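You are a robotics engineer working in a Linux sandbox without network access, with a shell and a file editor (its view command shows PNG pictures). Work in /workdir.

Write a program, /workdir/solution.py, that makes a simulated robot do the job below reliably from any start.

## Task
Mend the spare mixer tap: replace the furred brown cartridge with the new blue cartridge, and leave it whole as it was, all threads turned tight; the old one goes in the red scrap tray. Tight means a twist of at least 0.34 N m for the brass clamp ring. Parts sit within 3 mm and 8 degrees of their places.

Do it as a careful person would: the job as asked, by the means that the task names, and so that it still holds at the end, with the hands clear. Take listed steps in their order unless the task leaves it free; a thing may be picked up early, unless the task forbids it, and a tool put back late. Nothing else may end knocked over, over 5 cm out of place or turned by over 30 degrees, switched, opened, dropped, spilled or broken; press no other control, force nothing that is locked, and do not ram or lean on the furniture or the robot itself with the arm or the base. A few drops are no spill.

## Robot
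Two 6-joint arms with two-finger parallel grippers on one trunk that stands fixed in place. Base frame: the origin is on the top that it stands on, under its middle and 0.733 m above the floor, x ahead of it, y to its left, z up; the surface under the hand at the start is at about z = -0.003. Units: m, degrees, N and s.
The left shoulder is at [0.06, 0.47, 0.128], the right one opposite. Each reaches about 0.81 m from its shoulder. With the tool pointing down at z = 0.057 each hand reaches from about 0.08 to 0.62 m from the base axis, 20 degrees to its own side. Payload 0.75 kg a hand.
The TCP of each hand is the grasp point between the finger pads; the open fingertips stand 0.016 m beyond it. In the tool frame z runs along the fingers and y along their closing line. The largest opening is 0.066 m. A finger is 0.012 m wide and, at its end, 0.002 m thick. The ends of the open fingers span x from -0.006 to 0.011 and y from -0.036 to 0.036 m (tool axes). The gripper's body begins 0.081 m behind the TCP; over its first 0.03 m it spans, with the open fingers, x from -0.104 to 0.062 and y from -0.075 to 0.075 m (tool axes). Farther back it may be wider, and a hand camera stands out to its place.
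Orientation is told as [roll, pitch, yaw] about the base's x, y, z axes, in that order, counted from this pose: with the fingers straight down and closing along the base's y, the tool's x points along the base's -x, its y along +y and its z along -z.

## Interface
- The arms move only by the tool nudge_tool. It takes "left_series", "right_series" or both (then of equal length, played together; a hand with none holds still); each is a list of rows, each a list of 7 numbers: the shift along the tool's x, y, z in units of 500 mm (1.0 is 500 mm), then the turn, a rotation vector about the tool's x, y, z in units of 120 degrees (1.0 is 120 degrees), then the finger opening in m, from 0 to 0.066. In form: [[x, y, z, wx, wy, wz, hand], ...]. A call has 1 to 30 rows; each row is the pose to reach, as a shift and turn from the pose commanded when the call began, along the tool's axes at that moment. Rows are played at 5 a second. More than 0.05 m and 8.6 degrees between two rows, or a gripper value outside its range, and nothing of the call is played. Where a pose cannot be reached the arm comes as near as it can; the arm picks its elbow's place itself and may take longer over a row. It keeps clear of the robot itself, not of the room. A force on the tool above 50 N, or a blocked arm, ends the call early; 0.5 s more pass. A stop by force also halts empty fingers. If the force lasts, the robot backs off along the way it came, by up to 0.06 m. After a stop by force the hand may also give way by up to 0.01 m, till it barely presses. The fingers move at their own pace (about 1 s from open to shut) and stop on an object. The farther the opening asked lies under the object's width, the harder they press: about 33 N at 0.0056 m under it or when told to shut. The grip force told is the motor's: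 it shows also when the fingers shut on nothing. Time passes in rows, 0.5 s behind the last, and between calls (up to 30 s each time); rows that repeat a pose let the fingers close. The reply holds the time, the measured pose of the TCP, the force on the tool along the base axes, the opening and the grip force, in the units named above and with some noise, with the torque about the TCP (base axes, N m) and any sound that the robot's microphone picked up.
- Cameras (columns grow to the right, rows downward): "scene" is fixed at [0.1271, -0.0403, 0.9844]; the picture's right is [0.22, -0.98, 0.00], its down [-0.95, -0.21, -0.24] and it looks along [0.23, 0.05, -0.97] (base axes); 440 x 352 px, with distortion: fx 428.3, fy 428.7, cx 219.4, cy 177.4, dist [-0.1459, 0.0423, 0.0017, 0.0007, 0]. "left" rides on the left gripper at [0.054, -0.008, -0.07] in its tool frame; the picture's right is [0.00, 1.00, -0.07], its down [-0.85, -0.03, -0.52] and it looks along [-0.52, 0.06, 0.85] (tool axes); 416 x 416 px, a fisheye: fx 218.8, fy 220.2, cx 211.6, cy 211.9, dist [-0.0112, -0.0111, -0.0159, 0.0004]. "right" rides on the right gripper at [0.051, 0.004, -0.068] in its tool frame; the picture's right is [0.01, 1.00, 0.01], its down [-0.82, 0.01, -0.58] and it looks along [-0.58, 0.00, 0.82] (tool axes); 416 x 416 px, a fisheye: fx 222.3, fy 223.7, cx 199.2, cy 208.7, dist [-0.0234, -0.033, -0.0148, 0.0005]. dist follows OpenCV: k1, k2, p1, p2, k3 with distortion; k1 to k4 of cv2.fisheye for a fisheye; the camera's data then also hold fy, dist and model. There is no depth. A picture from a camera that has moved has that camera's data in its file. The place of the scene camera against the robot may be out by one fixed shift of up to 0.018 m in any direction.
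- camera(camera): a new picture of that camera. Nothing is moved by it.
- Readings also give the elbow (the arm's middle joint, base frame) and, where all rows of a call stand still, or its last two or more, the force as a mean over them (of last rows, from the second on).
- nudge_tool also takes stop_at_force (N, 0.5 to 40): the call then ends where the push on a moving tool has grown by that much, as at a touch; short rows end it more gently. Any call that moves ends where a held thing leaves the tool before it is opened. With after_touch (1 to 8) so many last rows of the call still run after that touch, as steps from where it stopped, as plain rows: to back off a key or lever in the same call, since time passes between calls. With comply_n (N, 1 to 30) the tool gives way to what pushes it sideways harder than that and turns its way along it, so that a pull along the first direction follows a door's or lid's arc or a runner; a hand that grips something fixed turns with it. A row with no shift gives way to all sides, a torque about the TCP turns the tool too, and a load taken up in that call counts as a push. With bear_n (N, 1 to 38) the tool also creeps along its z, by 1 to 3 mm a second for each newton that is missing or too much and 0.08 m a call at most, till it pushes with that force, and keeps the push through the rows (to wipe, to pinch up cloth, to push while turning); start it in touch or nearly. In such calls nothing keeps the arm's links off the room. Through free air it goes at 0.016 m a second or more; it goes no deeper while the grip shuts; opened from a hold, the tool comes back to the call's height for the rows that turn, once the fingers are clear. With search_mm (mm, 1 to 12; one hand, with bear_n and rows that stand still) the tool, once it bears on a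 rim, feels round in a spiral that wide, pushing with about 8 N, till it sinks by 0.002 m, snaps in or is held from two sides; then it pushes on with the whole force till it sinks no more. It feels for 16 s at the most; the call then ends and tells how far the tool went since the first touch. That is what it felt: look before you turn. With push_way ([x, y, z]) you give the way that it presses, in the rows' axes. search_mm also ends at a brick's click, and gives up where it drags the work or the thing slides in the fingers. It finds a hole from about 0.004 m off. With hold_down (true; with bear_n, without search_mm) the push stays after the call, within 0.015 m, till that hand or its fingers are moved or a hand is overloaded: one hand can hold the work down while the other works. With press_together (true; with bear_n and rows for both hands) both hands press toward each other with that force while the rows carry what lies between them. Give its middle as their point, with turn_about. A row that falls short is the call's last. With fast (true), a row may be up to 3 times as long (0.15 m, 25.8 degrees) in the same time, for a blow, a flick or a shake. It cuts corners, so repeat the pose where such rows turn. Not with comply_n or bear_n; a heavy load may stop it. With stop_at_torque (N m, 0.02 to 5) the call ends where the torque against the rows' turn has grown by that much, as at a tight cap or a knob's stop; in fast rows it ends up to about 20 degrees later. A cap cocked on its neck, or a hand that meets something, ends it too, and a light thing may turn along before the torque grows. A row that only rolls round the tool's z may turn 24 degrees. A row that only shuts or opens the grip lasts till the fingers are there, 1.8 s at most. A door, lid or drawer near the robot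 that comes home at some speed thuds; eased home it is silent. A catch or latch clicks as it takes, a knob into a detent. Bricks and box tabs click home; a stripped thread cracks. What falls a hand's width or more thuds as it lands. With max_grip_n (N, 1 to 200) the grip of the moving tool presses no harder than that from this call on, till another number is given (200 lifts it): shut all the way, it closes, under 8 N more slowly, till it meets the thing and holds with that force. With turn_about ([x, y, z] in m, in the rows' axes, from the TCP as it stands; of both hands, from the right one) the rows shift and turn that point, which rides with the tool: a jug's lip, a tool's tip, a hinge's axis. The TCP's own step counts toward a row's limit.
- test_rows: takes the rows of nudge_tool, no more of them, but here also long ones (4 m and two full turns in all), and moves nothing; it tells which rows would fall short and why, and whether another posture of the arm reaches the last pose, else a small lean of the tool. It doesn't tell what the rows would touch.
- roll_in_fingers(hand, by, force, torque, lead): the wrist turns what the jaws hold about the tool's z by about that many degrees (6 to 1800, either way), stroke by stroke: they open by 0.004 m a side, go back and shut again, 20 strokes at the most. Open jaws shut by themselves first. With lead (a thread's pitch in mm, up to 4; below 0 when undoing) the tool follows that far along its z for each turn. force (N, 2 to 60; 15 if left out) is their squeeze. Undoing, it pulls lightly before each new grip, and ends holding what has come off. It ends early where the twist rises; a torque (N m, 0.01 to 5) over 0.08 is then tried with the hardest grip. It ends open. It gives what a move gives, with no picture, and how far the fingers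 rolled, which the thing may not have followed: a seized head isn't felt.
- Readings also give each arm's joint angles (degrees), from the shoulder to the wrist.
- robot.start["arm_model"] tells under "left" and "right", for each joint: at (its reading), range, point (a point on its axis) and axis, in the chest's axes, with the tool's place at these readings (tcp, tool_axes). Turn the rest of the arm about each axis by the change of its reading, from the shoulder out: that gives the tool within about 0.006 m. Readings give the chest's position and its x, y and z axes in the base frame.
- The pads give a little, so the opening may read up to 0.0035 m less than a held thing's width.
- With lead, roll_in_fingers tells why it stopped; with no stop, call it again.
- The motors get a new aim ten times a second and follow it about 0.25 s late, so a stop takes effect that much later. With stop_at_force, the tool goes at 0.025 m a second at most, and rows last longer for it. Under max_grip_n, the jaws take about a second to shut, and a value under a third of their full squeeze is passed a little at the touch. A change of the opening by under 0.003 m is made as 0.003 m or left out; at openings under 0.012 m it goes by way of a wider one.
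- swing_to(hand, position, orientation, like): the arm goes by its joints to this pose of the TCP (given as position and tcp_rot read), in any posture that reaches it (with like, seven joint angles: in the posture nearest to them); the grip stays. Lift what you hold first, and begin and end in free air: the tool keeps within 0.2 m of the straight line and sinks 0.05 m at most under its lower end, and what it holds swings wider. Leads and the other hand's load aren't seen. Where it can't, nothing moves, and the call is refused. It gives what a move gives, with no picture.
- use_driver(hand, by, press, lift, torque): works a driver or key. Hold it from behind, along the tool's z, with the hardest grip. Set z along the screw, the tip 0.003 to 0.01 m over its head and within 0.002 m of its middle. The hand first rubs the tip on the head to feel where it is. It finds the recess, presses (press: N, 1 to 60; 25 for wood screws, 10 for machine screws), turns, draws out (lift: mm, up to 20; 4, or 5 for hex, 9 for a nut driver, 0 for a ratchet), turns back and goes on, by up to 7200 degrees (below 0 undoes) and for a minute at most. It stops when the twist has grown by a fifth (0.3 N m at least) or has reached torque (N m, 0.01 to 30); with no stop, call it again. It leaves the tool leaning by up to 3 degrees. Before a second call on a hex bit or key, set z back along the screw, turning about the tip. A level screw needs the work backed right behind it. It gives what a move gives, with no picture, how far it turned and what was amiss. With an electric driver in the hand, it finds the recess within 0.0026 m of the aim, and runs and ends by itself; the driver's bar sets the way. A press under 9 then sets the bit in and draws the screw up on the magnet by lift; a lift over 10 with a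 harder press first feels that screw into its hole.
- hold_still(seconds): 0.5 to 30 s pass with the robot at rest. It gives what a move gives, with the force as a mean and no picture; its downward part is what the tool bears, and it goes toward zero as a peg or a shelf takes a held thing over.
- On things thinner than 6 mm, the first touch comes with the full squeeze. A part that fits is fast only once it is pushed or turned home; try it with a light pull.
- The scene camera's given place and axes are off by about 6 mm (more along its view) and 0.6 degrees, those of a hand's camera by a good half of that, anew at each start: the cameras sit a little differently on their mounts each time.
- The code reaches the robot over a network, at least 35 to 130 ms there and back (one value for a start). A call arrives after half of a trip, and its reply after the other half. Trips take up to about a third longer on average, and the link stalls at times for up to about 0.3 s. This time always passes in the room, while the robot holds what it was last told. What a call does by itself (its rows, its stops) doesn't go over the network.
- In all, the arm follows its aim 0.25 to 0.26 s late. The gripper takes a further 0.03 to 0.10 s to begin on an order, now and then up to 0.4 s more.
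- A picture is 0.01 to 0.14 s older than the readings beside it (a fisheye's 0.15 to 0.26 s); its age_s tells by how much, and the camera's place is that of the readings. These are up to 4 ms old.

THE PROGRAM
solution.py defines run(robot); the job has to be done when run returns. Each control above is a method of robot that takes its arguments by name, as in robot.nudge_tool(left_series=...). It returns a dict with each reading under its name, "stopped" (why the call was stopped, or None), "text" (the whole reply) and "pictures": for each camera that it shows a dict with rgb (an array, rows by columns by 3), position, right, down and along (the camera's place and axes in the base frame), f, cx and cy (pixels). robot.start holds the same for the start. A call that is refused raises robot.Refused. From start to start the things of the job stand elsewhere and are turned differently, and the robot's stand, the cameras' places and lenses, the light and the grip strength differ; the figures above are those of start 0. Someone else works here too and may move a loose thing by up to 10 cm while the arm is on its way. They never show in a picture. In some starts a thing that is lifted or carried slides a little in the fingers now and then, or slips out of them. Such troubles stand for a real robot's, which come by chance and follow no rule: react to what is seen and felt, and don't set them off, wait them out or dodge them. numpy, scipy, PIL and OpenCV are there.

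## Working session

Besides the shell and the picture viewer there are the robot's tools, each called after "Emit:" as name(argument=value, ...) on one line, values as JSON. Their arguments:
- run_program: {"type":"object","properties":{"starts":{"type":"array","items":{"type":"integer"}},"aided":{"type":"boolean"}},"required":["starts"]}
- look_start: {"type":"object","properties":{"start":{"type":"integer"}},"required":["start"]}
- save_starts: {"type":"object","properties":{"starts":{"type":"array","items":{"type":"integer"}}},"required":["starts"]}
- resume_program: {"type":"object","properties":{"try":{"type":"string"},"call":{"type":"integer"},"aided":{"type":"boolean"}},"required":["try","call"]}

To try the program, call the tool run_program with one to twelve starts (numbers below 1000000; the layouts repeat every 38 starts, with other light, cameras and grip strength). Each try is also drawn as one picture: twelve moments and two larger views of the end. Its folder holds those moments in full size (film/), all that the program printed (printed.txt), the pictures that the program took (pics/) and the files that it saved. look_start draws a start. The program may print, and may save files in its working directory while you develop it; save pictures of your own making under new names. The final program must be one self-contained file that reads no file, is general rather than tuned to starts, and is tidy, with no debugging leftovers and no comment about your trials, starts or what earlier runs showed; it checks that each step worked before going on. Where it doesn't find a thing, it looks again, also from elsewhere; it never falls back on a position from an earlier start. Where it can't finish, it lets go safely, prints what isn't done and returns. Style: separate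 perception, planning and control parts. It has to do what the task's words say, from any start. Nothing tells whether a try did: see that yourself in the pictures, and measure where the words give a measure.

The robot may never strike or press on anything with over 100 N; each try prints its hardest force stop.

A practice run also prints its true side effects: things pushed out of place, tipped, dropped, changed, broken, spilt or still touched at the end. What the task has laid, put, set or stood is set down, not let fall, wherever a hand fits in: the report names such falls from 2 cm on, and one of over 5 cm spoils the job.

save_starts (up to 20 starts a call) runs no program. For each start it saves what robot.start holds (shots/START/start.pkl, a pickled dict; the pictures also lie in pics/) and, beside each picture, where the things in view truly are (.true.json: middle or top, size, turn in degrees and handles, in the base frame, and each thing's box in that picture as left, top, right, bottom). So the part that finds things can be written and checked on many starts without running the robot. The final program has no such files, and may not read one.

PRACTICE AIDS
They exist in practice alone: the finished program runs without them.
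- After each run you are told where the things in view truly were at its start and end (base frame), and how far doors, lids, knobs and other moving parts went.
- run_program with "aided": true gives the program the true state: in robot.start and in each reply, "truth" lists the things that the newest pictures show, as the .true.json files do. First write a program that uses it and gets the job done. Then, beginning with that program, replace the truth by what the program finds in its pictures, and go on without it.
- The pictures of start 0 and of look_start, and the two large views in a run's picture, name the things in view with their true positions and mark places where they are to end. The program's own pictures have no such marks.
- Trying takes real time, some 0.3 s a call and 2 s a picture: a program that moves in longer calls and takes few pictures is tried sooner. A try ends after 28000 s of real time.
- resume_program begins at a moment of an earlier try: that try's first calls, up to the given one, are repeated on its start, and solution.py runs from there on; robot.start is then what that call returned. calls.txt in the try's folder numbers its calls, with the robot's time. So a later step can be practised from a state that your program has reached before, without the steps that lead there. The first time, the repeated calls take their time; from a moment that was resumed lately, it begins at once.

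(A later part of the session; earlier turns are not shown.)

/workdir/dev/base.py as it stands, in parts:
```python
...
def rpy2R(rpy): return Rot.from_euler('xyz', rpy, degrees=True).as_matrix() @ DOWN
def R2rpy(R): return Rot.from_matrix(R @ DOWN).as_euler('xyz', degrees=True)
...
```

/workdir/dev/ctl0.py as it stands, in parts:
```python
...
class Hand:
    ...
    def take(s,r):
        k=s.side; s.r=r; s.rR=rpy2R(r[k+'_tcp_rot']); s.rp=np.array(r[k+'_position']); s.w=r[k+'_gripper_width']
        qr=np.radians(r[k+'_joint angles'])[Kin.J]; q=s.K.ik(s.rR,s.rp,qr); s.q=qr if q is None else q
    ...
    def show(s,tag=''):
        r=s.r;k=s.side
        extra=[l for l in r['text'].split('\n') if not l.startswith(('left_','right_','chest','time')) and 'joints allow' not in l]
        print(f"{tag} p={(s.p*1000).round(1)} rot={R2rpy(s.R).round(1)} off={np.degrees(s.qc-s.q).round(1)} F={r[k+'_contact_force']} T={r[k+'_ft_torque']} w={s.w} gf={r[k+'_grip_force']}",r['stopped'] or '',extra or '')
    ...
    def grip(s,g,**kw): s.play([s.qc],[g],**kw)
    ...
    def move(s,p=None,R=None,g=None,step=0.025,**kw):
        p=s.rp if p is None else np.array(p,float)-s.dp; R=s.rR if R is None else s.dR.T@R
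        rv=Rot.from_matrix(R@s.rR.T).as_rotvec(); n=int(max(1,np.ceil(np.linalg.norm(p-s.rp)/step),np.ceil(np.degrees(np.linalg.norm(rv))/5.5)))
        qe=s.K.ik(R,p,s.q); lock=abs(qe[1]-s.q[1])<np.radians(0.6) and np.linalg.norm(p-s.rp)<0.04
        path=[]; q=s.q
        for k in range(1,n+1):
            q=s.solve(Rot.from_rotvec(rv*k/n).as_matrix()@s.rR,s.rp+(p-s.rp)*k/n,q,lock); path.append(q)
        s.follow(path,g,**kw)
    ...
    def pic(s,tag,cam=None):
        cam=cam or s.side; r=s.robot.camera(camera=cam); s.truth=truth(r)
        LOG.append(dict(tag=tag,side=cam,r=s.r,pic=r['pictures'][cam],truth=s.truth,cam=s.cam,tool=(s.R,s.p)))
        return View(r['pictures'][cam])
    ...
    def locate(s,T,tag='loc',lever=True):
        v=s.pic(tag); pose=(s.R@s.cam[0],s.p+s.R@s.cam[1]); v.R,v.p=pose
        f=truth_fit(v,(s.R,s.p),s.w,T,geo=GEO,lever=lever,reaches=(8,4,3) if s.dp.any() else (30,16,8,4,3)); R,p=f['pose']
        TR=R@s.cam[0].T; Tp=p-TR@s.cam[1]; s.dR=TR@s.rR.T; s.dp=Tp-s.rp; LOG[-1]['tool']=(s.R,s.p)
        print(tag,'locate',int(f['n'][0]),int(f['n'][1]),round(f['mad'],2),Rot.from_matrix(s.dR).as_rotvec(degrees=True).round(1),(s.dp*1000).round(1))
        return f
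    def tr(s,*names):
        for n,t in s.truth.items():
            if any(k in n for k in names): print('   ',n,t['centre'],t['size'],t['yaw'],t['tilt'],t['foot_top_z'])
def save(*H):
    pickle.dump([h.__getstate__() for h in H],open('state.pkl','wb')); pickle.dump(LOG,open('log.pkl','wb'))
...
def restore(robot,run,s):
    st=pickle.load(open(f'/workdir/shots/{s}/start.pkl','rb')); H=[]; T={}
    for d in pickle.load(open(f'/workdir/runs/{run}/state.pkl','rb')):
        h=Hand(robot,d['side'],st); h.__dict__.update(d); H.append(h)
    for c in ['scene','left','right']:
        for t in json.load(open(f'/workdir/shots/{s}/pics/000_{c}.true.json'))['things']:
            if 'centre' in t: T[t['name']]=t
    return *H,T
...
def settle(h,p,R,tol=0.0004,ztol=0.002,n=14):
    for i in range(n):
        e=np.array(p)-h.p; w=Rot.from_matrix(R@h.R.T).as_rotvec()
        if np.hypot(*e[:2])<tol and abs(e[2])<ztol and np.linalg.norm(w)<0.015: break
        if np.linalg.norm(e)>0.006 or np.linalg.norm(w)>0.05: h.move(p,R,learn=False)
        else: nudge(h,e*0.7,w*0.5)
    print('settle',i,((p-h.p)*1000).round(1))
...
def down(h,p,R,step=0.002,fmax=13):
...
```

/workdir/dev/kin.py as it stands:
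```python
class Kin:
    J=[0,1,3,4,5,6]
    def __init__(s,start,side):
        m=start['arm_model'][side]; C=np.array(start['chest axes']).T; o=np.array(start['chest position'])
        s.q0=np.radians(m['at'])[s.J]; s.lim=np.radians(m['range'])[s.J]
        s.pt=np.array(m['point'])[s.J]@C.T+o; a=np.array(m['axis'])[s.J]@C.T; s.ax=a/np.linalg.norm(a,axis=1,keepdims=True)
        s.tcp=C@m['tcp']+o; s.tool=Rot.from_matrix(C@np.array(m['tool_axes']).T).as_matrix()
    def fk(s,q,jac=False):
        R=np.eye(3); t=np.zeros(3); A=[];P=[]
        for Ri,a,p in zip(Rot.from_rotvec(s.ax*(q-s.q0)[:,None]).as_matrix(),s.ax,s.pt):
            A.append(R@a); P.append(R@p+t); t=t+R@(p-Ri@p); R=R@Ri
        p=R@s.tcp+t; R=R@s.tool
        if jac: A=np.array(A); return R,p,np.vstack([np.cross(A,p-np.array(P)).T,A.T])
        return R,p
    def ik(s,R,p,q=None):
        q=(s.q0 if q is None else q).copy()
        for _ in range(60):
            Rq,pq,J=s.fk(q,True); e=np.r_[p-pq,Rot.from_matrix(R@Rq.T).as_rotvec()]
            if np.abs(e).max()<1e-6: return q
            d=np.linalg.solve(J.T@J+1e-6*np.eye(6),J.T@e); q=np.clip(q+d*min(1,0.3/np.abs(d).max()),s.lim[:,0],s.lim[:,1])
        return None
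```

```bash
cd /workdir && python - <<'E'
import pickle,numpy as np
np.set_printoptions(precision=2,suppress=True,linewidth=200)
D=pickle.load(open('runs/020_start0/d.pkl','rb'))
q0=D[0][2];p0=D[0][4]
for i,d in enumerate(D):
    if d[0][:2]=='sw' and i<42: print(d[0],np.degrees(d[1]-d[2]),d[3],((d[4]-p0)*1000).round(1),round(d[5]-D[i-1][5],1),round(d[6]-D[i-1][6],1))
for n in('sw','nu'):
    O=np.array([np.degrees(d[1]-d[2]) for d in D if d[0][:2]==n]);T=np.array([d[3] for d in D if d[0][:2]==n])
    print(n,O.std(0),T.std(0),[ (np.polyfit(O[:,j],T[:,j],1).round(2),round(np.corrcoef(O[:,j],T[:,j])[0,1],2)) for j in (1,2,4)])
print(D[-1][5]-D[-2][5],D[-1][6]-D[-2][6])
E
```

```text
sww [ 0.11 -0.36  0.25 -0.06 -0.25  0.34] [-0.35 -2.41 -2.6  -0.1  -0.49 -0.03] [0. 0. 0.] -80.5 -51.2
sww [ 0.12 -0.31 -0.12 -0.09  0.03  0.25] [-0.52 -2.   -2.38 -0.17 -0.61 -0.03] [-0.4  0.5 -1.6] 0.8 0.5
sww [ 0.12 -0.31 -0.12 -0.09  0.13  0.25] [-0.28 -2.12 -2.57 -0.1  -0.73 -0.03] [-0.4  0.5 -1.6] 0.8 0.5
sww [ 0.11 -0.34 -0.08 -0.06 -0.    0.23] [ 0.26 -0.68  0.07  0.09  0.12 -0.03] [-0.8  1.  -1.6] 0.8 0.5
sww [ 0.1  -0.33 -0.1  -0.06  0.1   0.22] [-0.64 -1.09 -0.08 -0.27  0.23  0.04] [-0.9  1.  -1.6] 0.7 0.5
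sww [ 0.1  -0.33 -0.1  -0.06  0.2   0.22] [-0.3  -0.89  0.17 -0.13  0.3  -0.02] [-0.9  1.  -1.6] 0.8 0.4
sww [ 0.1  -0.33 -0.1  -0.06  0.3   0.22] [-0.46 -2.26 -2.49 -0.22 -1.   -0.03] [-0.9  1.  -1.6] 0.8 0.7
sww [ 0.1  -0.33 -0.1  -0.06  0.4   0.22] [ 0.03 -2.   -2.45 -0.   -1.14 -0.01] [-0.9  1.  -1.6] 0.8 0.5
sww [ 0.07 -0.31 -0.18 -0.03  0.35  0.2 ] [-0.07 -1.5  -0.99 -0.03 -0.26 -0.03] [-1.5  1.6 -1.9] 0.8 0.4
sww [ 0.07 -0.31 -0.18 -0.03  0.45  0.2 ] [-0.26 -1.74 -1.51 -0.11 -0.56 -0.  ] [-1.5  1.6 -1.9] 0.7 0.4
sww [ 0.06 -0.3  -0.18 -0.06  0.39  0.18] [-0.23 -1.02 -0.48 -0.09 -0.13  0.01] [-2.   1.9 -1.8] 0.8 0.5
sww [ 0.06 -0.3  -0.18 -0.06  0.49  0.18] [-0.12 -1.68 -1.79 -0.06 -0.82 -0.02] [-2.   1.9 -1.8] 0.8 0.4
sww [ 0.06 -0.3  -0.18 -0.06  0.39  0.18] [-0.19 -1.38 -1.41 -0.13 -0.67 -0.04] [-2.   1.9 -1.8] 0.8 0.5
sww [ 0.06 -0.3  -0.18 -0.06  0.29  0.18] [ 0.16 -1.88 -1.5   0.08 -0.45  0.01] [-2.   1.9 -1.8] 0.7 0.6
sww [ 0.07 -0.41 -0.18 -0.03  0.09  0.2 ] [-0.15 -0.07  1.59 -0.05  1.04 -0.  ] [-2.   2.2 -2.7] 0.8 0.4
sww [ 0.07 -0.41 -0.2  -0.03  0.01  0.2 ] [ 0.02 -0.21  1.38 -0.03  0.94 -0.  ] [-2.   2.2 -2.8] 0.8 0.5
sww [ 0.08 -0.39 -0.23 -0.03 -0.08  0.3 ] [-0.56 -0.61  0.64 -0.19  0.89 -0.05] [-2.   2.3 -2.8] 0.8 0.4
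sww [ 0.03 -0.37 -0.27  0.05 -0.12  0.26] [-0.06 -0.77  0.69  0.03  1.01 -0.05] [-2.   2.2 -2.8] 0.8 0.4
sww [ 0.01 -0.43 -0.17  0.11 -0.33  0.24] [-0.18 -0.7   0.65 -0.    0.97 -0.07] [-2.   2.2 -2.8] 0.7 0.5
sww [ 0.04 -0.43 -0.17  0.03 -0.12  0.26] [-0.32 -2.08 -2.18 -0.17 -0.33 -0.05] [-1.4  1.3 -2.8] 0.8 0.4
sww [ 0.03 -0.45 -0.14  0.03 -0.23  0.25] [ 0.12 -1.72 -0.98 -0.    0.38 -0.01] [-1.4  1.2 -2.8] 0.8 0.6
sww [ 0.03 -0.45 -0.14  0.03 -0.33  0.25] [-0.18 -0.93 -0.49 -0.07  0.32  0.  ] [-1.4  1.2 -2.8] 0.8 0.4
sww [ 0.03 -0.45 -0.14  0.03 -0.43  0.25] [-0.16 -1.46 -0.98 -0.09  0.22 -0.05] [-1.4  1.2 -2.8] 0.7 0.5
sww [ 0.04 -0.42 -0.19  0.02 -0.16  0.27] [-0.15 -1.98 -1.92 -0.09 -0.18 -0.06] [-0.6  0.4 -2.8] 0.8 0.5
sws [ 0.05 -0.75 -0.14  0.02 -0.17  0.27] [ 0.03  0.42  1.78  0.03  0.95 -0.02] [-0.5  0.3 -2.8] 0.9 0.5
sws [ 0.05 -1.05 -0.14  0.02 -0.17  0.27] [0.24 0.71 1.43 0.14 0.55 0.04] [-0.5  0.3 -2.8] 0.7 0.5
sws [ 0.04 -1.36 -0.14 -0.06 -0.23  0.26] [ 0.17 -0.78 -1.76 -0.03 -0.88 -0.05] [-0.9  0.2 -2.8] 0.8 0.5
sws [ 0.06 -1.64 -0.16 -0.09  0.    0.28] [-0.06 -1.17 -4.86 -0.04 -3.05 -0.  ] [-0.4 -0.3 -2.8] 0.8 0.7
sws [ 0.06 -1.97 -0.12 -0.09 -0.01  0.29] [-0.28  0.11 -3.17 -0.13 -2.76  0.01] [-0.3 -0.4 -2.8] 0.8 0.5
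sws [ 0.06 -2.27 -0.12 -0.09 -0.01  0.29] [ 0.1   1.24 -1.54  0.1  -2.14  0.01] [-0.3 -0.4 -2.8] 0.8 0.5
sws [ 0.07 -2.41 -0.14 -0.17 -0.2   0.29] [-0.39  1.09 -1.99 -0.25 -2.26  0.03] [-1.1  0.2 -1.7] 0.8 0.5
sws [ 0.04 -2.28 -0.17 -0.01 -0.13  0.27] [-0.3   0.47 -2.99 -0.09 -2.62 -0.06] [-1.1  0.8  1.5] 0.8 0.5
sws [ 0.05 -2.6  -0.09 -0.03 -0.33  0.28] [-0.38  2.67  0.76 -0.11 -1.15 -0.03] [-1.4  1.1  1.8] 0.8 0.5
sws [-0.   -2.17 -0.15  0.13 -0.18  0.25] [-0.31  0.11 -3.48 -0.17 -2.62 -0.02] [-1.7  1.8  7.2] 0.7 0.5
sws [-0.02 -2.31 -0.16  0.16 -0.17  0.23] [-0.12  0.99 -2.1  -0.1  -2.42 -0.01] [-1.9  2.   8.3] 0.8 0.7
sws [ 0.03 -2.4  -0.23 -0.01 -0.07  0.28] [-0.06  1.74 -0.69 -0.12 -1.72  0.  ] [-2.2  2.   9.6] 0.8 0.5
sws [-0.   -2.51 -0.13  0.16 -0.25  0.26] [-0.3   1.59 -0.79 -0.07 -1.57 -0.04] [-2.3  2.7 11.6] 0.8 0.5
sws [ 0.01 -2.26 -0.14 -0.18 -0.29  0.27] [ 0.32 -0.09 -3.47  0.06 -2.54  0.03] [-3.8  2.9 15.8] 0.8 0.5
sws [ 0.02 -1.91 -0.21 -0.2  -0.05  0.08] [ 0.42  0.67 -2.13  0.2  -2.12 -0.03] [-3.5  2.5 15.9] 0.8 0.5
sws [ 0.02 -1.6  -0.24 -0.05 -0.06 -0.02] [ 0.03  0.33 -1.05  0.09 -1.19 -0.02] [-3.2  2.9 15.8] 0.8 0.5
sws [ 0.02 -1.3  -0.24 -0.05 -0.06 -0.02] [ 0.16 -0.39 -2.06  0.17 -1.24  0.01] [-3.2  2.9 15.8] 0.8 0.5
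sws [ 0.04 -1.01 -0.26 -0.11  0.06  0.01] [ 0.01  0.08  0.22  0.01 -0.17  0.02] [-3.   2.6 15.6] 0.7 0.7
sw [0.03 0.81 0.09 0.07 0.22 0.11] [0.25 1.17 1.64 0.11 1.23 0.03] [(array([-1.12, -1.57]), np.float64(-0.77)), (array([-5.83, -1.91]), np.float64(-0.31)), (array([ 0.5 , -0.44]), np.float64(0.09))]
nu [0.05 0.8  0.1  0.07 0.22 0.03] [0.27 1.39 2.48 0.12 1.56 0.02] [(array([-1.05, -0.77]), np.float64(-0.6)), (array([-5.17, -0.8 ]), np.float64(-0.21)), (array([-1.23,  0.04]), np.float64(-0.17))]
0.7999999999999972 0.46204137802124023
```

```bash
cd /workdir && cat >> dev/ctl0.py <<'E'
def aim(h,q):
    R,p=h.K.fk(q); h.qc=q.copy()
    h.take(h.robot.swing_to(hand=h.side,position=p.tolist(),orientation=R2rpy(R).tolist(),like=np.insert(np.degrees(q),2,0).tolist()))
def nudge(h,d,w=(0,0,0)):
    R0,p0=h.K.fk(h.qc); aim(h,h.K.ik(Rot.from_rotvec(np.array(w)).as_matrix()@R0,p0+np.array(d),h.qc))
E
cat > dev/e8.py <<'E'
def run(robot):
    L,Rr,T=restore(robot,'019_start0',0); R=rpy2R([0,0,2]); c=np.array([0.3745,0.0517,0]); T['spare mixer tap']['centre'][:2]=[0.3435,0.0506];T['spare mixer tap']['yaw']=-88
    try:
        aim(L,L.q+(L.lo+L.hi)/2)
        g=np.array([0.419,0.252,0]); L.move(g+[0,0,0.185],R,learn=False); L.move(c+[0,0,0.185],R,learn=False); aim(L,L.qc); L.locate(T,lever=False); L.locate(T,lever=False); L.tr('cover'); L.show()
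        for off in (3,2,-2,-1,0):
            o=c+[0.0,off/1000,0]
            settle(L,o+[0,0,0.178],R); L.locate(T,lever=False); settle(L,o+[0,0,0.15],R); L.locate(T,lever=False)
            down(L,o+[0,0,0.10],R,fmax=13 if off else 35); L.pic('on'); L.tr('cover','spare')
            if off: L.move(o+[0,0,0.17],R,learn=False,step=0.005); print(L.r.get('heard'))
        L.grip(0.066); aim(L,L.q+(L.lo+L.hi)/2); L.move(c+[0,0,0.18],R,learn=False,step=0.005); aim(L,L.qc); L.locate(T,lever=False); L.tr('cover','spare','lever')
        R=rpy2R([0,0,5])
        g=np.array([0.322,0.282,0]); L.move(g+[0,0,0.17],R,learn=False); aim(L,L.qc); L.locate(T,lever=False)
        settle(L,g+[0,0,0.11],R); L.locate(T,lever=False)
        settle(L,g+[0,0,0.07],R); L.pic('lever'); down(L,g+[0,0,0.029],R); L.pic('lever'); L.grip(0.0); L.pic('lever'); L.tr('lever'); L.show()
        R=rpy2R([0,0,3])
        L.move(g+[0,0,0.185],R,learn=False); L.move(c+[0,0,0.185],R,learn=False); aim(L,L.qc); L.locate(T,lever=False); L.tr('lever'); L.show()
    finally: save(L,Rr)
E
cat dev/base.py dev/vis0.py dev/kin.py dev/ctl0.py dev/e8.py > solution.py
```

```text
(no output)
```

Emit:
resume_program(try="019_start0", call=731, aided=true)

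```text
start 0: the program ran to its end; ended at 852 s after 230 calls; force stops 0; side effects: tap lever is still touched; picture: runs/021_start0/film.png
truly, at the start (base frame, m): new blue cartridge middle [0.331, 0.169, 0.041], turned -8.0 degrees; chrome cover middle [0.375, 0.047, 0.105], turned -85.0 degrees; tap lever middle [0.343, 0.045, 0.146], turned -85.0 degrees; red scrap tray top [0.425, -0.164, 0.011], turned 101.0 degrees; spare mixer tap middle [0.344, 0.045, 0.053], turned -85.0 degrees; red scrap tray middle [0.425, -0.164, 0.019], turned 101.0 degrees; mixer work board middle [0.345, 0.045, 0.002], turned -85.0 degrees; mixer tap leaflet middle [0.62, 0.137, 0.12], turned -82.0 degrees
truly, at the end (base frame, m): new blue cartridge middle [0.331, 0.169, 0.041], turned -8.0 degrees; brass clamp ring middle [0.374, 0.052, 0.104], turned -86.0 degrees; chrome cover middle [0.362, 0.051, 0.125], turned -77.0 degrees; tap lever middle [0.343, 0.05, 0.177], turned -88.0 degrees; red scrap tray top [0.425, -0.164, 0.011], turned 101.0 degrees; spare mixer tap middle [0.343, 0.051, 0.053], turned -88.0 degrees; mixer work board middle [0.344, 0.045, 0.002], turned -85.0 degrees; red scrap tray middle [0.425, -0.164, 0.019], turned 101.0 degrees; mixer tap leaflet middle [0.62, 0.137, 0.12], turned -82.0 degrees
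cate 103 76 0.09 [-1.1  0.6 -5. ] [ 0.1  0.1 -0.1]
settle 13 [-0.2 -0.2  0.8]
loc locate 104 38 0.1 [-0.9  0.9 -4.9] [ 0.5 -0.7 -0.7]
down 0.5,-0.8,144.4:7 0.5,-0.6,141.8:6 0.0,-0.1,137.2:6 -0.3,-0.1,136.9:13 -0.5,-0.3,136.3:14
    chrome cover [0.362, 0.05, 0.133] [0.055, 0.055, 0.036] -82.0 7 [0.111, 0.154]
    spare mixer tap [0.343, 0.051, 0.053] [0.164, 0.174, 0.092] -88.0 0 [0.007, 0.099]
None
settle 11 [-0.2 -0.3  0.4]
loc locate 101 74 0.1 [-1.2  0.7 -5. ] [ 0.1  0.2 -0. ]
settle 6 [ 0.1 -0.2 -0.4]
loc locate 102 39 0.12 [-0.8  1.  -4.8] [-0.  -0.  -1.4]
down -0.4,-0.6,149.7:-2 -0.4,-1.1,148.3:7 -0.2,-1.3,143.3:7 -0.2,-0.8,137.1:7 -0.3,-0.4,135.6:12 -0.3,-0.4,135.6:13 -0.2,-0.4,135.7:14
    chrome cover [0.363, 0.05, 0.133] [0.055, 0.055, 0.036] -82.0 7 [0.111, 0.155]
    spare mixer tap [0.343, 0.051, 0.053] [0.164, 0.174, 0.092] -88.0 0 [0.007, 0.099]
None
settle 12 [ 0.   0.3 -0.7]
loc locate 101 76 0.08 [-1.1  0.7 -4.9] [ 0.4  0.3 -0.1]
settle 9 [ 0.2  0.2 -2. ]
loc locate 103 38 0.11 [-0.9  0.9 -4.9] [ 0.5 -0.9 -0.5]
down 1.2,0.1,127.7:18 0.6,0.3,126.8:20 0.4,0.3,126.5:27 0.3,0.0,126.6:31 0.1,0.1,125.1:21 -0.1,0.0,124.8:24 -0.1,0.0,124.6:30 -0.3,-0.4,124.3:32 -0.2,-0.7,124.0:35
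    chrome cover [0.361, 0.051, 0.126] [0.055, 0.055, 0.036] -78.0 28 [0.094, 0.157]
    spare mixer tap [0.343, 0.051, 0.053] [0.164, 0.174, 0.092] -88.0 0 [0.007, 0.099]
loc locate 123 81 0.11 [-1.1  0.7 -5. ] [ 0.7 -0.4  0. ]
    chrome cover [0.362, 0.051, 0.125] [0.055, 0.055, 0.036] -77.0 31 [0.093, 0.158]
    tap lever [0.29, 0.279, 0.023] [0.043, 0.107, 0.032] -85.0 0 [0.007, 0.039]
    spare mixer tap [0.343, 0.051, 0.053] [0.164, 0.174, 0.092] -88.0 0 [0.007, 0.099]
loc locate 68 72 0.11 [-1.2 -0.1 -4.5] [ 0.   0.5 -1.5]
settle 8 [ 0.4 -0.   1.2]
loc locate 35 53 0.1 [-1.   0.1 -4.1] [-0.3 -0.2 -1.4]
settle 3 [ 0.1 -0.3  0.7]
down 0.2,-0.0,44.9:6 0.0,-0.1,42.7:6 0.1,-0.1,41.0:7 0.0,0.2,39.1:7 0.1,0.1,37.1:6 -0.5,0.3,35.2:7 0.1,-0.2,33.1:6 0.2,-0.0,30.9:8 0.1,0.1,29.0:6
    tap lever [0.29, 0.279, 0.023] [0.043, 0.107, 0.032] -85.0 0 [0.007, 0.039]
 p=[321.8 281.8  28.3] rot=[-0.2 -0.   5.1] off=[ 0.  -0.2  0.2  0.  -0.2  0.1] F=[-0.3, 0.1, 9.1] T=[-0.09, -0.02, 0.01] w=0.0418 gf=33.2  
loc locate 116 81 0.11 [-1.1  0.6 -5. ] [ 0.7 -0.2  0. ]
    tap lever [0.343, 0.05, 0.177] [0.043, 0.107, 0.032] -88.0 0 [0.16, 0.193]
 p=[375.3  51.6 183.5] rot=[0.1 0.5 2. ] off=[ 0.1 -0.1 -1.5  0.1  0.8  0.4] F=[-17.2, 23.8, -12.3] T=[-0.39, -0.17, -0.02] w=0.0418 gf=32.8
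```

```bash
cd /workdir && grep -v -e '^loc' -e '^settle' runs/021_start0/printed.txt | head -18 | tr -s ' '; tail -1 runs/021_start0/calls.txt | cut -c1-200
```

```text
 chrome cover [0.373, 0.048, 0.177] [0.055, 0.055, 0.036] -87.0 1 [0.158, 0.196]
 p=[384.6 47.5 181. ] rot=[ 0.2 1. -1.8] off=[ 0.1 -0.5 -0.9 -0.1 0.3 0.1] F=[-18.5, 25.6, -12.4] T=[-0.27, -0.31, 0.0] w=0.0533 gf=32.7 
down 0.1,-0.6,140.3:6 -0.2,-0.2,139.4:12 -0.2,-0.2,139.3:12 -0.1,-0.2,139.2:14
 chrome cover [0.363, 0.055, 0.134] [0.055, 0.055, 0.036] -83.0 0 [0.116, 0.152]
 spare mixer tap [0.343, 0.051, 0.053] [0.164, 0.174, 0.092] -88.0 0 [0.007, 0.099]
None
down 1.0,-1.7,147.5:7 1.1,-1.8,142.5:6 0.2,-0.6,137.5:7 0.2,-0.5,137.3:11 0.1,-0.4,137.2:11 -0.3,-0.3,136.9:11 -0.4,-0.3,136.8:13 -0.5,-0.3,136.6:14
 chrome cover [0.363, 0.054, 0.134] [0.055, 0.055, 0.036] -83.0 3 [0.114, 0.153]
 spare mixer tap [0.343, 0.051, 0.053] [0.164, 0.174, 0.092] -88.0 0 [0.007, 0.099]
None
down 0.5,-0.8,144.4:7 0.5,-0.6,141.8:6 0.0,-0.1,137.2:6 -0.3,-0.1,136.9:13 -0.5,-0.3,136.3:14
 chrome cover [0.362, 0.05, 0.133] [0.055, 0.055, 0.036] -82.0 7 [0.111, 0.154]
 spare mixer tap [0.343, 0.051, 0.053] [0.164, 0.174, 0.092] -88.0 0 [0.007, 0.099]
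None
down -0.4,-0.6,149.7:-2 -0.4,-1.1,148.3:7 -0.2,-1.3,143.3:7 -0.2,-0.8,137.1:7 -0.3,-0.4,135.6:12 -0.3,-0.4,135.6:13 -0.2,-0.4,135.7:14
 chrome cover [0.363, 0.05, 0.133] [0.055, 0.055, 0.036] -82.0 7 [0.111, 0.155]
 spare mixer tap [0.343, 0.051, 0.053] [0.164, 0.174, 0.092] -88.0 0 [0.007, 0.099]
None
961 851.6 s camera
```

```bash
cd /workdir && python - <<'E'
s=open('dev/e8.py').read()
s=s.replace("        g=np.array([0.419,0.252,0]); L.move(g+[0,0,0.185]","        g=np.array([0.419,0.248,0]); L.grip(0.066); settle(L,L.p+[0,0,0.08],L.R); L.locate(T,lever=False); L.locate(T,lever=False); settle(L,g+[0,0,0.11],R); L.locate(T,lever=False); settle(L,g+[0,0,0.07],R); down(L,g+[0,0,0.031],R); L.grip(0.0)\n        L.move(g+[0,0,0.185]")
s=s.replace("(3,2,-2,-1,0)","(2,-2,-1,0)")
open('dev/e8.py','w').write(s)
E
cat dev/base.py dev/vis0.py dev/kin.py dev/ctl0.py dev/e8.py > solution.py
```

```text
(no output)
```

Emit:
resume_program(try="019_start0", call=731, aided=true)

```text
start 0: the program ran to its end; ended at 898 s after 286 calls; force stops 0; side effects: tap lever is still touched; picture: runs/022_start0/film.png
truly, at the start (base frame, m): new blue cartridge middle [0.331, 0.169, 0.041], turned -8.0 degrees; chrome cover middle [0.375, 0.047, 0.105], turned -85.0 degrees; tap lever middle [0.343, 0.045, 0.146], turned -85.0 degrees; red scrap tray top [0.425, -0.164, 0.011], turned 101.0 degrees; spare mixer tap middle [0.344, 0.045, 0.053], turned -85.0 degrees; red scrap tray middle [0.425, -0.164, 0.019], turned 101.0 degrees; mixer work board middle [0.345, 0.045, 0.002], turned -85.0 degrees; mixer tap leaflet middle [0.62, 0.137, 0.12], turned -82.0 degrees
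truly, at the end (base frame, m): new blue cartridge middle [0.332, 0.168, 0.041], turned -8.0 degrees; chrome cover middle [0.375, 0.051, 0.106], turned -78.0 degrees; tap lever middle [0.342, 0.05, 0.178], turned -88.0 degrees; furred brown cartridge middle [0.375, 0.051, 0.112], turned -87.0 degrees; red scrap tray top [0.425, -0.164, 0.011], turned 101.0 degrees; spare mixer tap middle [0.344, 0.05, 0.053], turned -88.0 degrees; mixer work board middle [0.345, 0.045, 0.002], turned -85.0 degrees; red scrap tray middle [0.425, -0.164, 0.019], turned 101.0 degrees; mixer tap leaflet middle [0.62, 0.137, 0.12], turned -82.0 degrees
0.4]
settle 3 [ 0.4  0.2 -0.3]
loc locate 111 39 0.1 [-0.9  1.1 -4.9] [ 0.7 -0.9 -0.7]
down 0.0,-1.6,148.9:7 -0.4,-1.2,143.4:7 -0.8,-1.8,139.7:12 -0.7,-1.8,139.6:12 -0.9,-1.5,138.8:12 -0.8,-1.4,138.6:13
    chrome cover [0.375, 0.049, 0.135] [0.055, 0.055, 0.036] -82.0 3 [0.115, 0.154]
    spare mixer tap [0.343, 0.051, 0.053] [0.164, 0.174, 0.092] -88.0 0 [0.007, 0.099]
None
settle 8 [-0.2 -0.2  1. ]
loc locate 119 69 0.11 [-1.1  0.6 -4.9] [-0.  -0.  -0.1]
settle 7 [-0.1  0.3 -0.1]
loc locate 112 38 0.1 [-0.7  1.1 -4.9] [ 0.3 -0.8 -2. ]
down 0.3,1.4,127.8:4 -0.5,0.5,121.5:5 -0.7,0.3,120.5:7 -0.8,0.4,120.2:7 -0.9,0.4,120.1:5 -0.9,0.4,120.1:7 -0.9,0.3,120.1:7 -1.0,0.6,119.8:13 -0.9,0.5,119.7:14
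    chrome cover [0.376, 0.051, 0.117] [0.055, 0.055, 0.036] -81.0 9 [0.095, 0.14]
    spare mixer tap [0.343, 0.051, 0.053] [0.164, 0.174, 0.092] -88.0 0 [0.007, 0.099]
None
settle 13 [-0.5 -0.2  1.7]
loc locate 119 71 0.1 [-0.9  0.8 -4.9] [-0.1  0.2 -0.8]
settle 8 [ 0.4 -0.  -1.2]
loc locate 112 38 0.1 [-0.8  1.  -4.9] [ 0.6 -0.6 -0.7]
down 1.5,-0.6,102.2:17snap 1.6,-0.6,101.7:20 1.6,-0.5,101.7:27pop 1.7,-0.5,101.8:28 1.7,-0.4,101.9:24 1.7,-0.4,101.9:32 1.6,-0.4,101.8:28 1.6,-0.4,101.8:32 1.6,-0.3,101.9:36
    chrome cover [0.375, 0.052, 0.105] [0.055, 0.055, 0.036] -78.0 1 [0.086, 0.124]
    spare mixer tap [0.344, 0.05, 0.053] [0.164, 0.174, 0.092] -88.0 0 [0.007, 0.099]
loc locate 122 78 0.1 [-1.1  0.7 -5. ] [-0.7  0.3  0.2]
    chrome cover [0.375, 0.051, 0.106] [0.055, 0.055, 0.036] -78.0 0 [0.088, 0.124]
    tap lever [0.29, 0.279, 0.023] [0.043, 0.107, 0.032] -85.0 0 [0.007, 0.039]
    spare mixer tap [0.344, 0.05, 0.053] [0.164, 0.174, 0.092] -88.0 0 [0.007, 0.099]
loc locate 72 68 0.11 [-1.2 -0.4 -4.4] [-2.2  0.3 -2.2]
settle 7 [ 0.3 -0.1  0.9]
loc locate 39 53 0.09 [-1.2 -0.3 -4.3] [-0.9  0.5 -1.8]
settle 11 [-0.2  0.   0.6]
down -0.3,0.1,44.9:7 0.2,-0.5,42.8:6 -0.5,0.2,40.7:6 -1.0,0.5,38.1:6 0.4,1.3,36.2:6 0.8,0.8,34.8:7 0.4,-0.1,33.0:6 0.5,-0.9,31.4:7 0.3,-0.6,29.1:6
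    tap lever [0.29, 0.279, 0.023] [0.043, 0.107, 0.032] -85.0 0 [0.007, 0.039]
 p=[321.6 282.   28.1] rot=[-0.1  0.2  5. ] off=[ 0.1 -0.3  0.2 -0.2 -0.3  0.4] F=[5.5, -4.1, 7.0] T=[0.25, 0.11, 0.0] w=0.0418 gf=33.0  
loc locate 115 83 0.12 [-1.3  0.6 -5. ] [-0.4  0.8  0.3]
    tap lever [0.342, 0.05, 0.178] [0.043, 0.107, 0.032] -88.0 0 [0.161, 0.194]
 p=[374.4  51.5 184.6] rot=[0.2 1.  2.1] off=[ 0.1 -0.4 -1.   0.1  0.4  0.4] F=[-7.1, 10.5, -2.9] T=[0.07, -0.04, -0.03] w=0.0418 gf=32.7
```

```bash
cd /workdir && grep -v -e '^loc' -e '^settle' runs/022_start0/printed.txt | head -12 | tr -s ' '; tail -1 runs/022_start0/calls.txt | cut -c1-200
```

```text
down -0.3,-0.1,47.0:6 -0.2,-0.0,43.9:6 -0.6,0.2,42.2:6 0.1,-0.3,40.6:6 -0.6,-0.0,37.1:4 -0.2,0.1,35.5:6 -0.1,-0.4,33.9:5 0.1,-0.4,32.5:5 0.5,-0.6,30.0:6
 chrome cover [0.374, 0.049, 0.178] [0.055, 0.055, 0.036] -84.0 1 [0.16, 0.197]
 p=[373.1 48.7 183.3] rot=[1.1 1.4 1.7] off=[ 0.1 -1. 0.1 0.1 -0.3 0.1] F=[-8.9, 13.4, -4.8] T=[-0.11, -0.17, -0.03] w=0.0536 gf=33.1 
down -0.6,-1.2,147.3:6 -0.8,-0.8,144.9:2 -0.9,-0.7,143.9:6 0.3,-0.5,139.3:7 0.5,-0.2,137.8:12 0.9,0.1,136.7:11 1.1,-0.2,135.7:10 0.3,0.2,134.9:14
 chrome cover [0.377, 0.054, 0.13] [0.055, 0.055, 0.036] -82.0 9 [0.108, 0.153]
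 spare mixer tap [0.343, 0.051, 0.053] [0.164, 0.174, 0.092] -88.0 0 [0.007, 0.099]
None
down 0.0,-1.6,148.9:7 -0.4,-1.2,143.4:7 -0.8,-1.8,139.7:12 -0.7,-1.8,139.6:12 -0.9,-1.5,138.8:12 -0.8,-1.4,138.6:13
 chrome cover [0.375, 0.049, 0.135] [0.055, 0.055, 0.036] -82.0 3 [0.115, 0.154]
 spare mixer tap [0.343, 0.051, 0.053] [0.164, 0.174, 0.092] -88.0 0 [0.007, 0.099]
None
down 0.3,1.4,127.8:4 -0.5,0.5,121.5:5 -0.7,0.3,120.5:7 -0.8,0.4,120.2:7 -0.9,0.4,120.1:5 -0.9,0.4,120.1:7 -0.9,0.3,120.1:7 -1.0,0.6,119.8:13 -0.9,0.5,119.7:14
1017 897.5 s camera
```

```bash
cd /workdir && cat > dev/e9.py <<'E'
def hinge(h,z,fmax=12,step=0.2,stop=True):
    out=[]; q=h.qc.copy(); q[1]=max(q[1],h.q[1]-np.radians(0.7)); aim(h,q); p0=h.p.copy()
    for i in range(70):
        if h.p[2]<z: break
        q[1]+=np.radians(step); aim(h,q); F=h.r[h.side+'_contact_force'][2]; e=(h.p-p0)*1000
        out.append(f"{e[0]:.1f},{e[1]:.1f},{h.p[2]*1000:.1f}:{F:.0f}/{np.degrees(h.qc-h.q)[1]:.1f}{h.r.get('heard','')}")
        if F>fmax or (stop and h.r.get('heard')): break
    print('hinge',' '.join(out[-12:]))
def run(robot):
    L,Rr,T=restore(robot,'022_start0',0); c=np.array([0.375,0.051,0]); T['spare mixer tap']['centre'][:2]=[0.344,0.050];T['spare mixer tap']['yaw']=-87.7
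    try:
        for ox,oy,yaw in ((0,2,0),(0,1,0),(0,-1,0),(1,0,0),(-1,0,0),(0,0,6),(0,0,12),(0,0,0)):
            o=c+[ox/1000,oy/1000,0]; R=rpy2R([0,0,3+yaw]); last=not(ox or oy or yaw); print('==',ox,oy,yaw)
            settle(L,o+[0,0,0.175],R); L.locate(T,lever=False); settle(L,o+[0,0,0.173],R); L.pic('a'); L.tr('lever')
            hinge(L,0.14 if last else 0.162,fmax=35 if last else 11)
            if not last: L.move(o+[0,0,0.177],R,learn=False,step=0.005)
        L.pic('on'); L.tr('lever'); L.grip(0.066); L.show(); L.pic('on'); L.tr('lever','cover')
    finally: save(L,Rr)
E
cat dev/base.py dev/vis0.py dev/kin.py dev/ctl0.py dev/e9.py > solution.py
```

```text
(no output)
```

Emit:
resume_program(try="022_start0", call=1017, aided=true)

```text
start 0: the program ran to its end; ended at 1077 s after 237 calls; force stops 0; side effects: none; picture: runs/023_start0/film.png
truly, at the start (base frame, m): new blue cartridge middle [0.331, 0.169, 0.041], turned -8.0 degrees; chrome cover middle [0.375, 0.047, 0.105], turned -85.0 degrees; tap lever middle [0.343, 0.045, 0.146], turned -85.0 degrees; red scrap tray top [0.425, -0.164, 0.011], turned 101.0 degrees; spare mixer tap middle [0.344, 0.045, 0.053], turned -85.0 degrees; red scrap tray middle [0.425, -0.164, 0.019], turned 101.0 degrees; mixer work board middle [0.345, 0.045, 0.002], turned -85.0 degrees; mixer tap leaflet middle [0.62, 0.137, 0.12], turned -82.0 degrees
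truly, at the end (base frame, m): new blue cartridge middle [0.332, 0.168, 0.041], turned -8.0 degrees; chrome cover middle [0.375, 0.051, 0.105], turned -78.0 degrees; tap lever middle [0.343, 0.051, 0.146], turned -90.0 degrees; furred brown cartridge middle [0.376, 0.051, 0.112], turned -87.0 degrees; red scrap tray top [0.426, -0.164, 0.011], turned 101.0 degrees; spare mixer tap middle [0.344, 0.05, 0.053], turned -88.0 degrees; mixer work board middle [0.345, 0.045, 0.002], turned -85.0 degrees; red scrap tray middle [0.426, -0.164, 0.019], turned 101.0 degrees; mixer tap leaflet middle [0.62, 0.137, 0.12], turned -82.0 degrees
5,0.5,167.1:-3/-0.3 -0.5,0.5,167.1:8/-0.1 -0.2,0.4,162.9:-9/-0.5 -0.2,0.5,162.8:0/-0.3 0.5,0.4,161.9:8/-0.0
== 1 0 0
settle 13 [-0.5 -0.5 -2.2]
loc locate 113 72 0.1 [-1.   0.6 -4.8] [-0.4 -0.4  0.2]
settle 8 [-0.1 -0.1  0.5]
    tap lever [0.344, 0.051, 0.162] [0.043, 0.107, 0.032] -90.0 4 [0.143, 0.182]
hinge 0.0,0.0,172.3:7/-0.6 0.2,0.8,170.8:-8/-0.5 0.2,0.8,170.0:3/-0.3 -0.6,0.7,167.8:-9/-0.4 -0.6,0.7,167.7:-5/-0.2 -0.7,0.6,167.7:0/-0.0 -0.9,-0.4,163.8:-1/-0.4 -0.8,-0.8,160.7:-6/-0.4
== -1 0 0
settle 5 [ 0.1  0.3 -0.7]
loc locate 113 75 0.13 [-1.1  0.7 -4.8] [-0.   0.1 -0.1]
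settle 10 [-0.1  0.2  0.1]
    tap lever [0.342, 0.05, 0.163] [0.043, 0.107, 0.032] -90.0 4 [0.143, 0.183]
hinge 0.2,0.6,172.4:-5/-0.5 -0.2,0.4,172.3:0/-0.3 -0.4,0.0,168.8:-6/-0.6 -0.4,0.0,168.8:3/-0.4 -0.1,0.0,167.2:-5/-0.3 -0.1,0.0,167.1:0/-0.1 0.6,0.3,163.4:-9/-0.4 0.7,0.8,160.7:-8/-0.5
== 0 0 6
settle 13 [-0.8 -0.7  2.8]
loc locate 113 71 0.09 [-1.1  0.9 -4.8] [-0.3 -0.5 -0.1]
settle 1 [-0.4 -0.   0.8]
    tap lever [0.343, 0.048, 0.163] [0.043, 0.107, 0.032] -84.0 4 [0.143, 0.182]
hinge -0.2,-0.1,170.0:6/-0.6 0.1,-0.4,170.0:6/-0.3 -0.3,-0.3,166.8:-5/-0.5 -0.1,-0.7,166.6:7/-0.4 0.1,-0.7,164.8:-0/-0.3 -0.1,-1.2,161.5:-5/-0.5
== 0 0 12
settle 13 [ 0.9 -0.1 -0.3]
loc locate 113 67 0.07 [-1.   0.7 -4.8] [-0.2 -0.3  0.3]
settle 13 [ 0.8 -0.5  1.6]
    tap lever [0.343, 0.045, 0.161] [0.043, 0.107, 0.032] -78.0 4 [0.142, 0.181]
hinge 0.0,0.0,171.4:4/-0.4 -0.1,-0.1,168.2:-10/-0.6 0.0,-0.1,168.1:-9/-0.4 0.0,-0.1,168.1:0/-0.2 0.9,-0.6,167.1:-6/-0.3 0.9,-0.6,167.1:8/-0.1 1.2,-0.8,165.1:-5/-0.0 1.2,-0.7,165.0:2/0.1 1.2,-0.7,164.9:7/0.3 1.2,-0.8,164.8:18/0.5
== 0 0 0
settle 9 [0.2 0.2 1.2]
loc locate 112 71 0.11 [-1.1  0.8 -4.8] [ 0.3 -0.2 -0.4]
settle 0 [-0.3  0.1 -0.1]
    tap lever [0.343, 0.051, 0.164] [0.043, 0.107, 0.032] -90.0 4 [0.144, 0.183]
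hinge 2.2,-0.2,154.4:3/0.5 2.2,-0.3,154.3:13/0.7 2.3,-0.4,154.1:4/0.6 2.3,-0.4,154.0:11/0.8 2.3,-0.5,154.0:18/1.0 2.2,-0.2,153.6:17/1.2 2.2,-0.3,153.4:8/1.4 2.2,-0.3,153.4:17/1.6 2.3,-0.4,153.3:26/1.8 2.3,-0.4,153.3:13/2.0 2.3,-0.4,153.3:18/2.2 2.5,-0.5,152.5:19/2.2snap
    tap lever [0.343, 0.051, 0.145] [0.043, 0.107, 0.032] -90.0 2 [0.127, 0.163]
 p=[375.9  47.9 128. ] rot=[4.2 3.  2.9] off=[ 0.1 -0.3 -0.1 -0.1  0.1 -0. ] F=[4.0, -5.6, 6.5] T=[0.14, 0.0, 0.03] w=0.0659 gf=0.0  
    chrome cover [0.375, 0.051, 0.105] [0.055, 0.055, 0.036] -78.0 0 [0.087, 0.123]
    tap lever [0.343, 0.051, 0.146] [0.043, 0.107, 0.032] -90.0 0 [0.129, 0.162]
```

```bash
cd /workdir && grep -v -e '^loc' -e '^settle' runs/023_start0/printed.txt | head -18 | tr -s ' '; tail -1 runs/023_start0/calls.txt | cut -c1-200
```

```text
== 0 2 0
 tap lever [0.343, 0.053, 0.164] [0.043, 0.107, 0.032] -90.0 3 [0.145, 0.183]
hinge 0.0,-0.1,173.3:6/-0.5 0.1,-0.1,171.2:7/-0.2 -0.3,0.1,169.3:-9/-0.3 -0.3,0.1,169.2:-4/-0.1 -0.3,-0.1,169.0:-4/0.1 0.1,-1.0,168.2:5/0.1 -0.1,-1.6,167.3:-2/-0.1 0.0,-2.2,164.5:7/-0.1 0.0,-2.1,162.0:4/-0.1
== 0 1 0
 tap lever [0.342, 0.052, 0.162] [0.043, 0.107, 0.032] -90.0 3 [0.142, 0.181]
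hinge 0.3,-0.7,170.2:8/-0.6 -0.1,-0.5,168.0:-6/-0.5 -0.1,-0.5,167.9:1/-0.3 0.1,-0.9,167.1:6/-0.0 -0.3,-1.3,164.3:1/-0.4 -0.5,-1.1,163.5:7/-0.1 0.1,-1.4,157.8:-8/-0.6
== 0 -1 0
 tap lever [0.343, 0.049, 0.163] [0.043, 0.107, 0.032] -90.0 4 [0.143, 0.183]
hinge 0.3,-0.5,171.8:6/-0.6 0.2,-0.3,169.9:-1/-0.4 -0.5,0.5,167.2:-10/-0.5 -0.5,0.5,167.1:-3/-0.3 -0.5,0.5,167.1:8/-0.1 -0.2,0.4,162.9:-9/-0.5 -0.2,0.5,162.8:0/-0.3 0.5,0.4,161.9:8/-0.0
== 1 0 0
 tap lever [0.344, 0.051, 0.162] [0.043, 0.107, 0.032] -90.0 4 [0.143, 0.182]
hinge 0.0,0.0,172.3:7/-0.6 0.2,0.8,170.8:-8/-0.5 0.2,0.8,170.0:3/-0.3 -0.6,0.7,167.8:-9/-0.4 -0.6,0.7,167.7:-5/-0.2 -0.7,0.6,167.7:0/-0.0 -0.9,-0.4,163.8:-1/-0.4 -0.8,-0.8,160.7:-6/-0.4
== -1 0 0
 tap lever [0.342, 0.05, 0.163] [0.043, 0.107, 0.032] -90.0 4 [0.143, 0.183]
hinge 0.2,0.6,172.4:-5/-0.5 -0.2,0.4,172.3:0/-0.3 -0.4,0.0,168.8:-6/-0.6 -0.4,0.0,168.8:3/-0.4 -0.1,0.0,167.2:-5/-0.3 -0.1,0.0,167.1:0/-0.1 0.6,0.3,163.4:-9/-0.4 0.7,0.8,160.7:-8/-0.5
== 0 0 6
 tap lever [0.343, 0.048, 0.163] [0.043, 0.107, 0.032] -84.0 4 [0.143, 0.182]
hinge -0.2,-0.1,170.0:6/-0.6 0.1,-0.4,170.0:6/-0.3 -0.3,-0.3,166.8:-5/-0.5 -0.1,-0.7,166.6:7/-0.4 0.1,-0.7,164.8:-0/-0.3 -0.1,-1.2,161.5:-5/-0.5
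1254 1077.4 s camera
```

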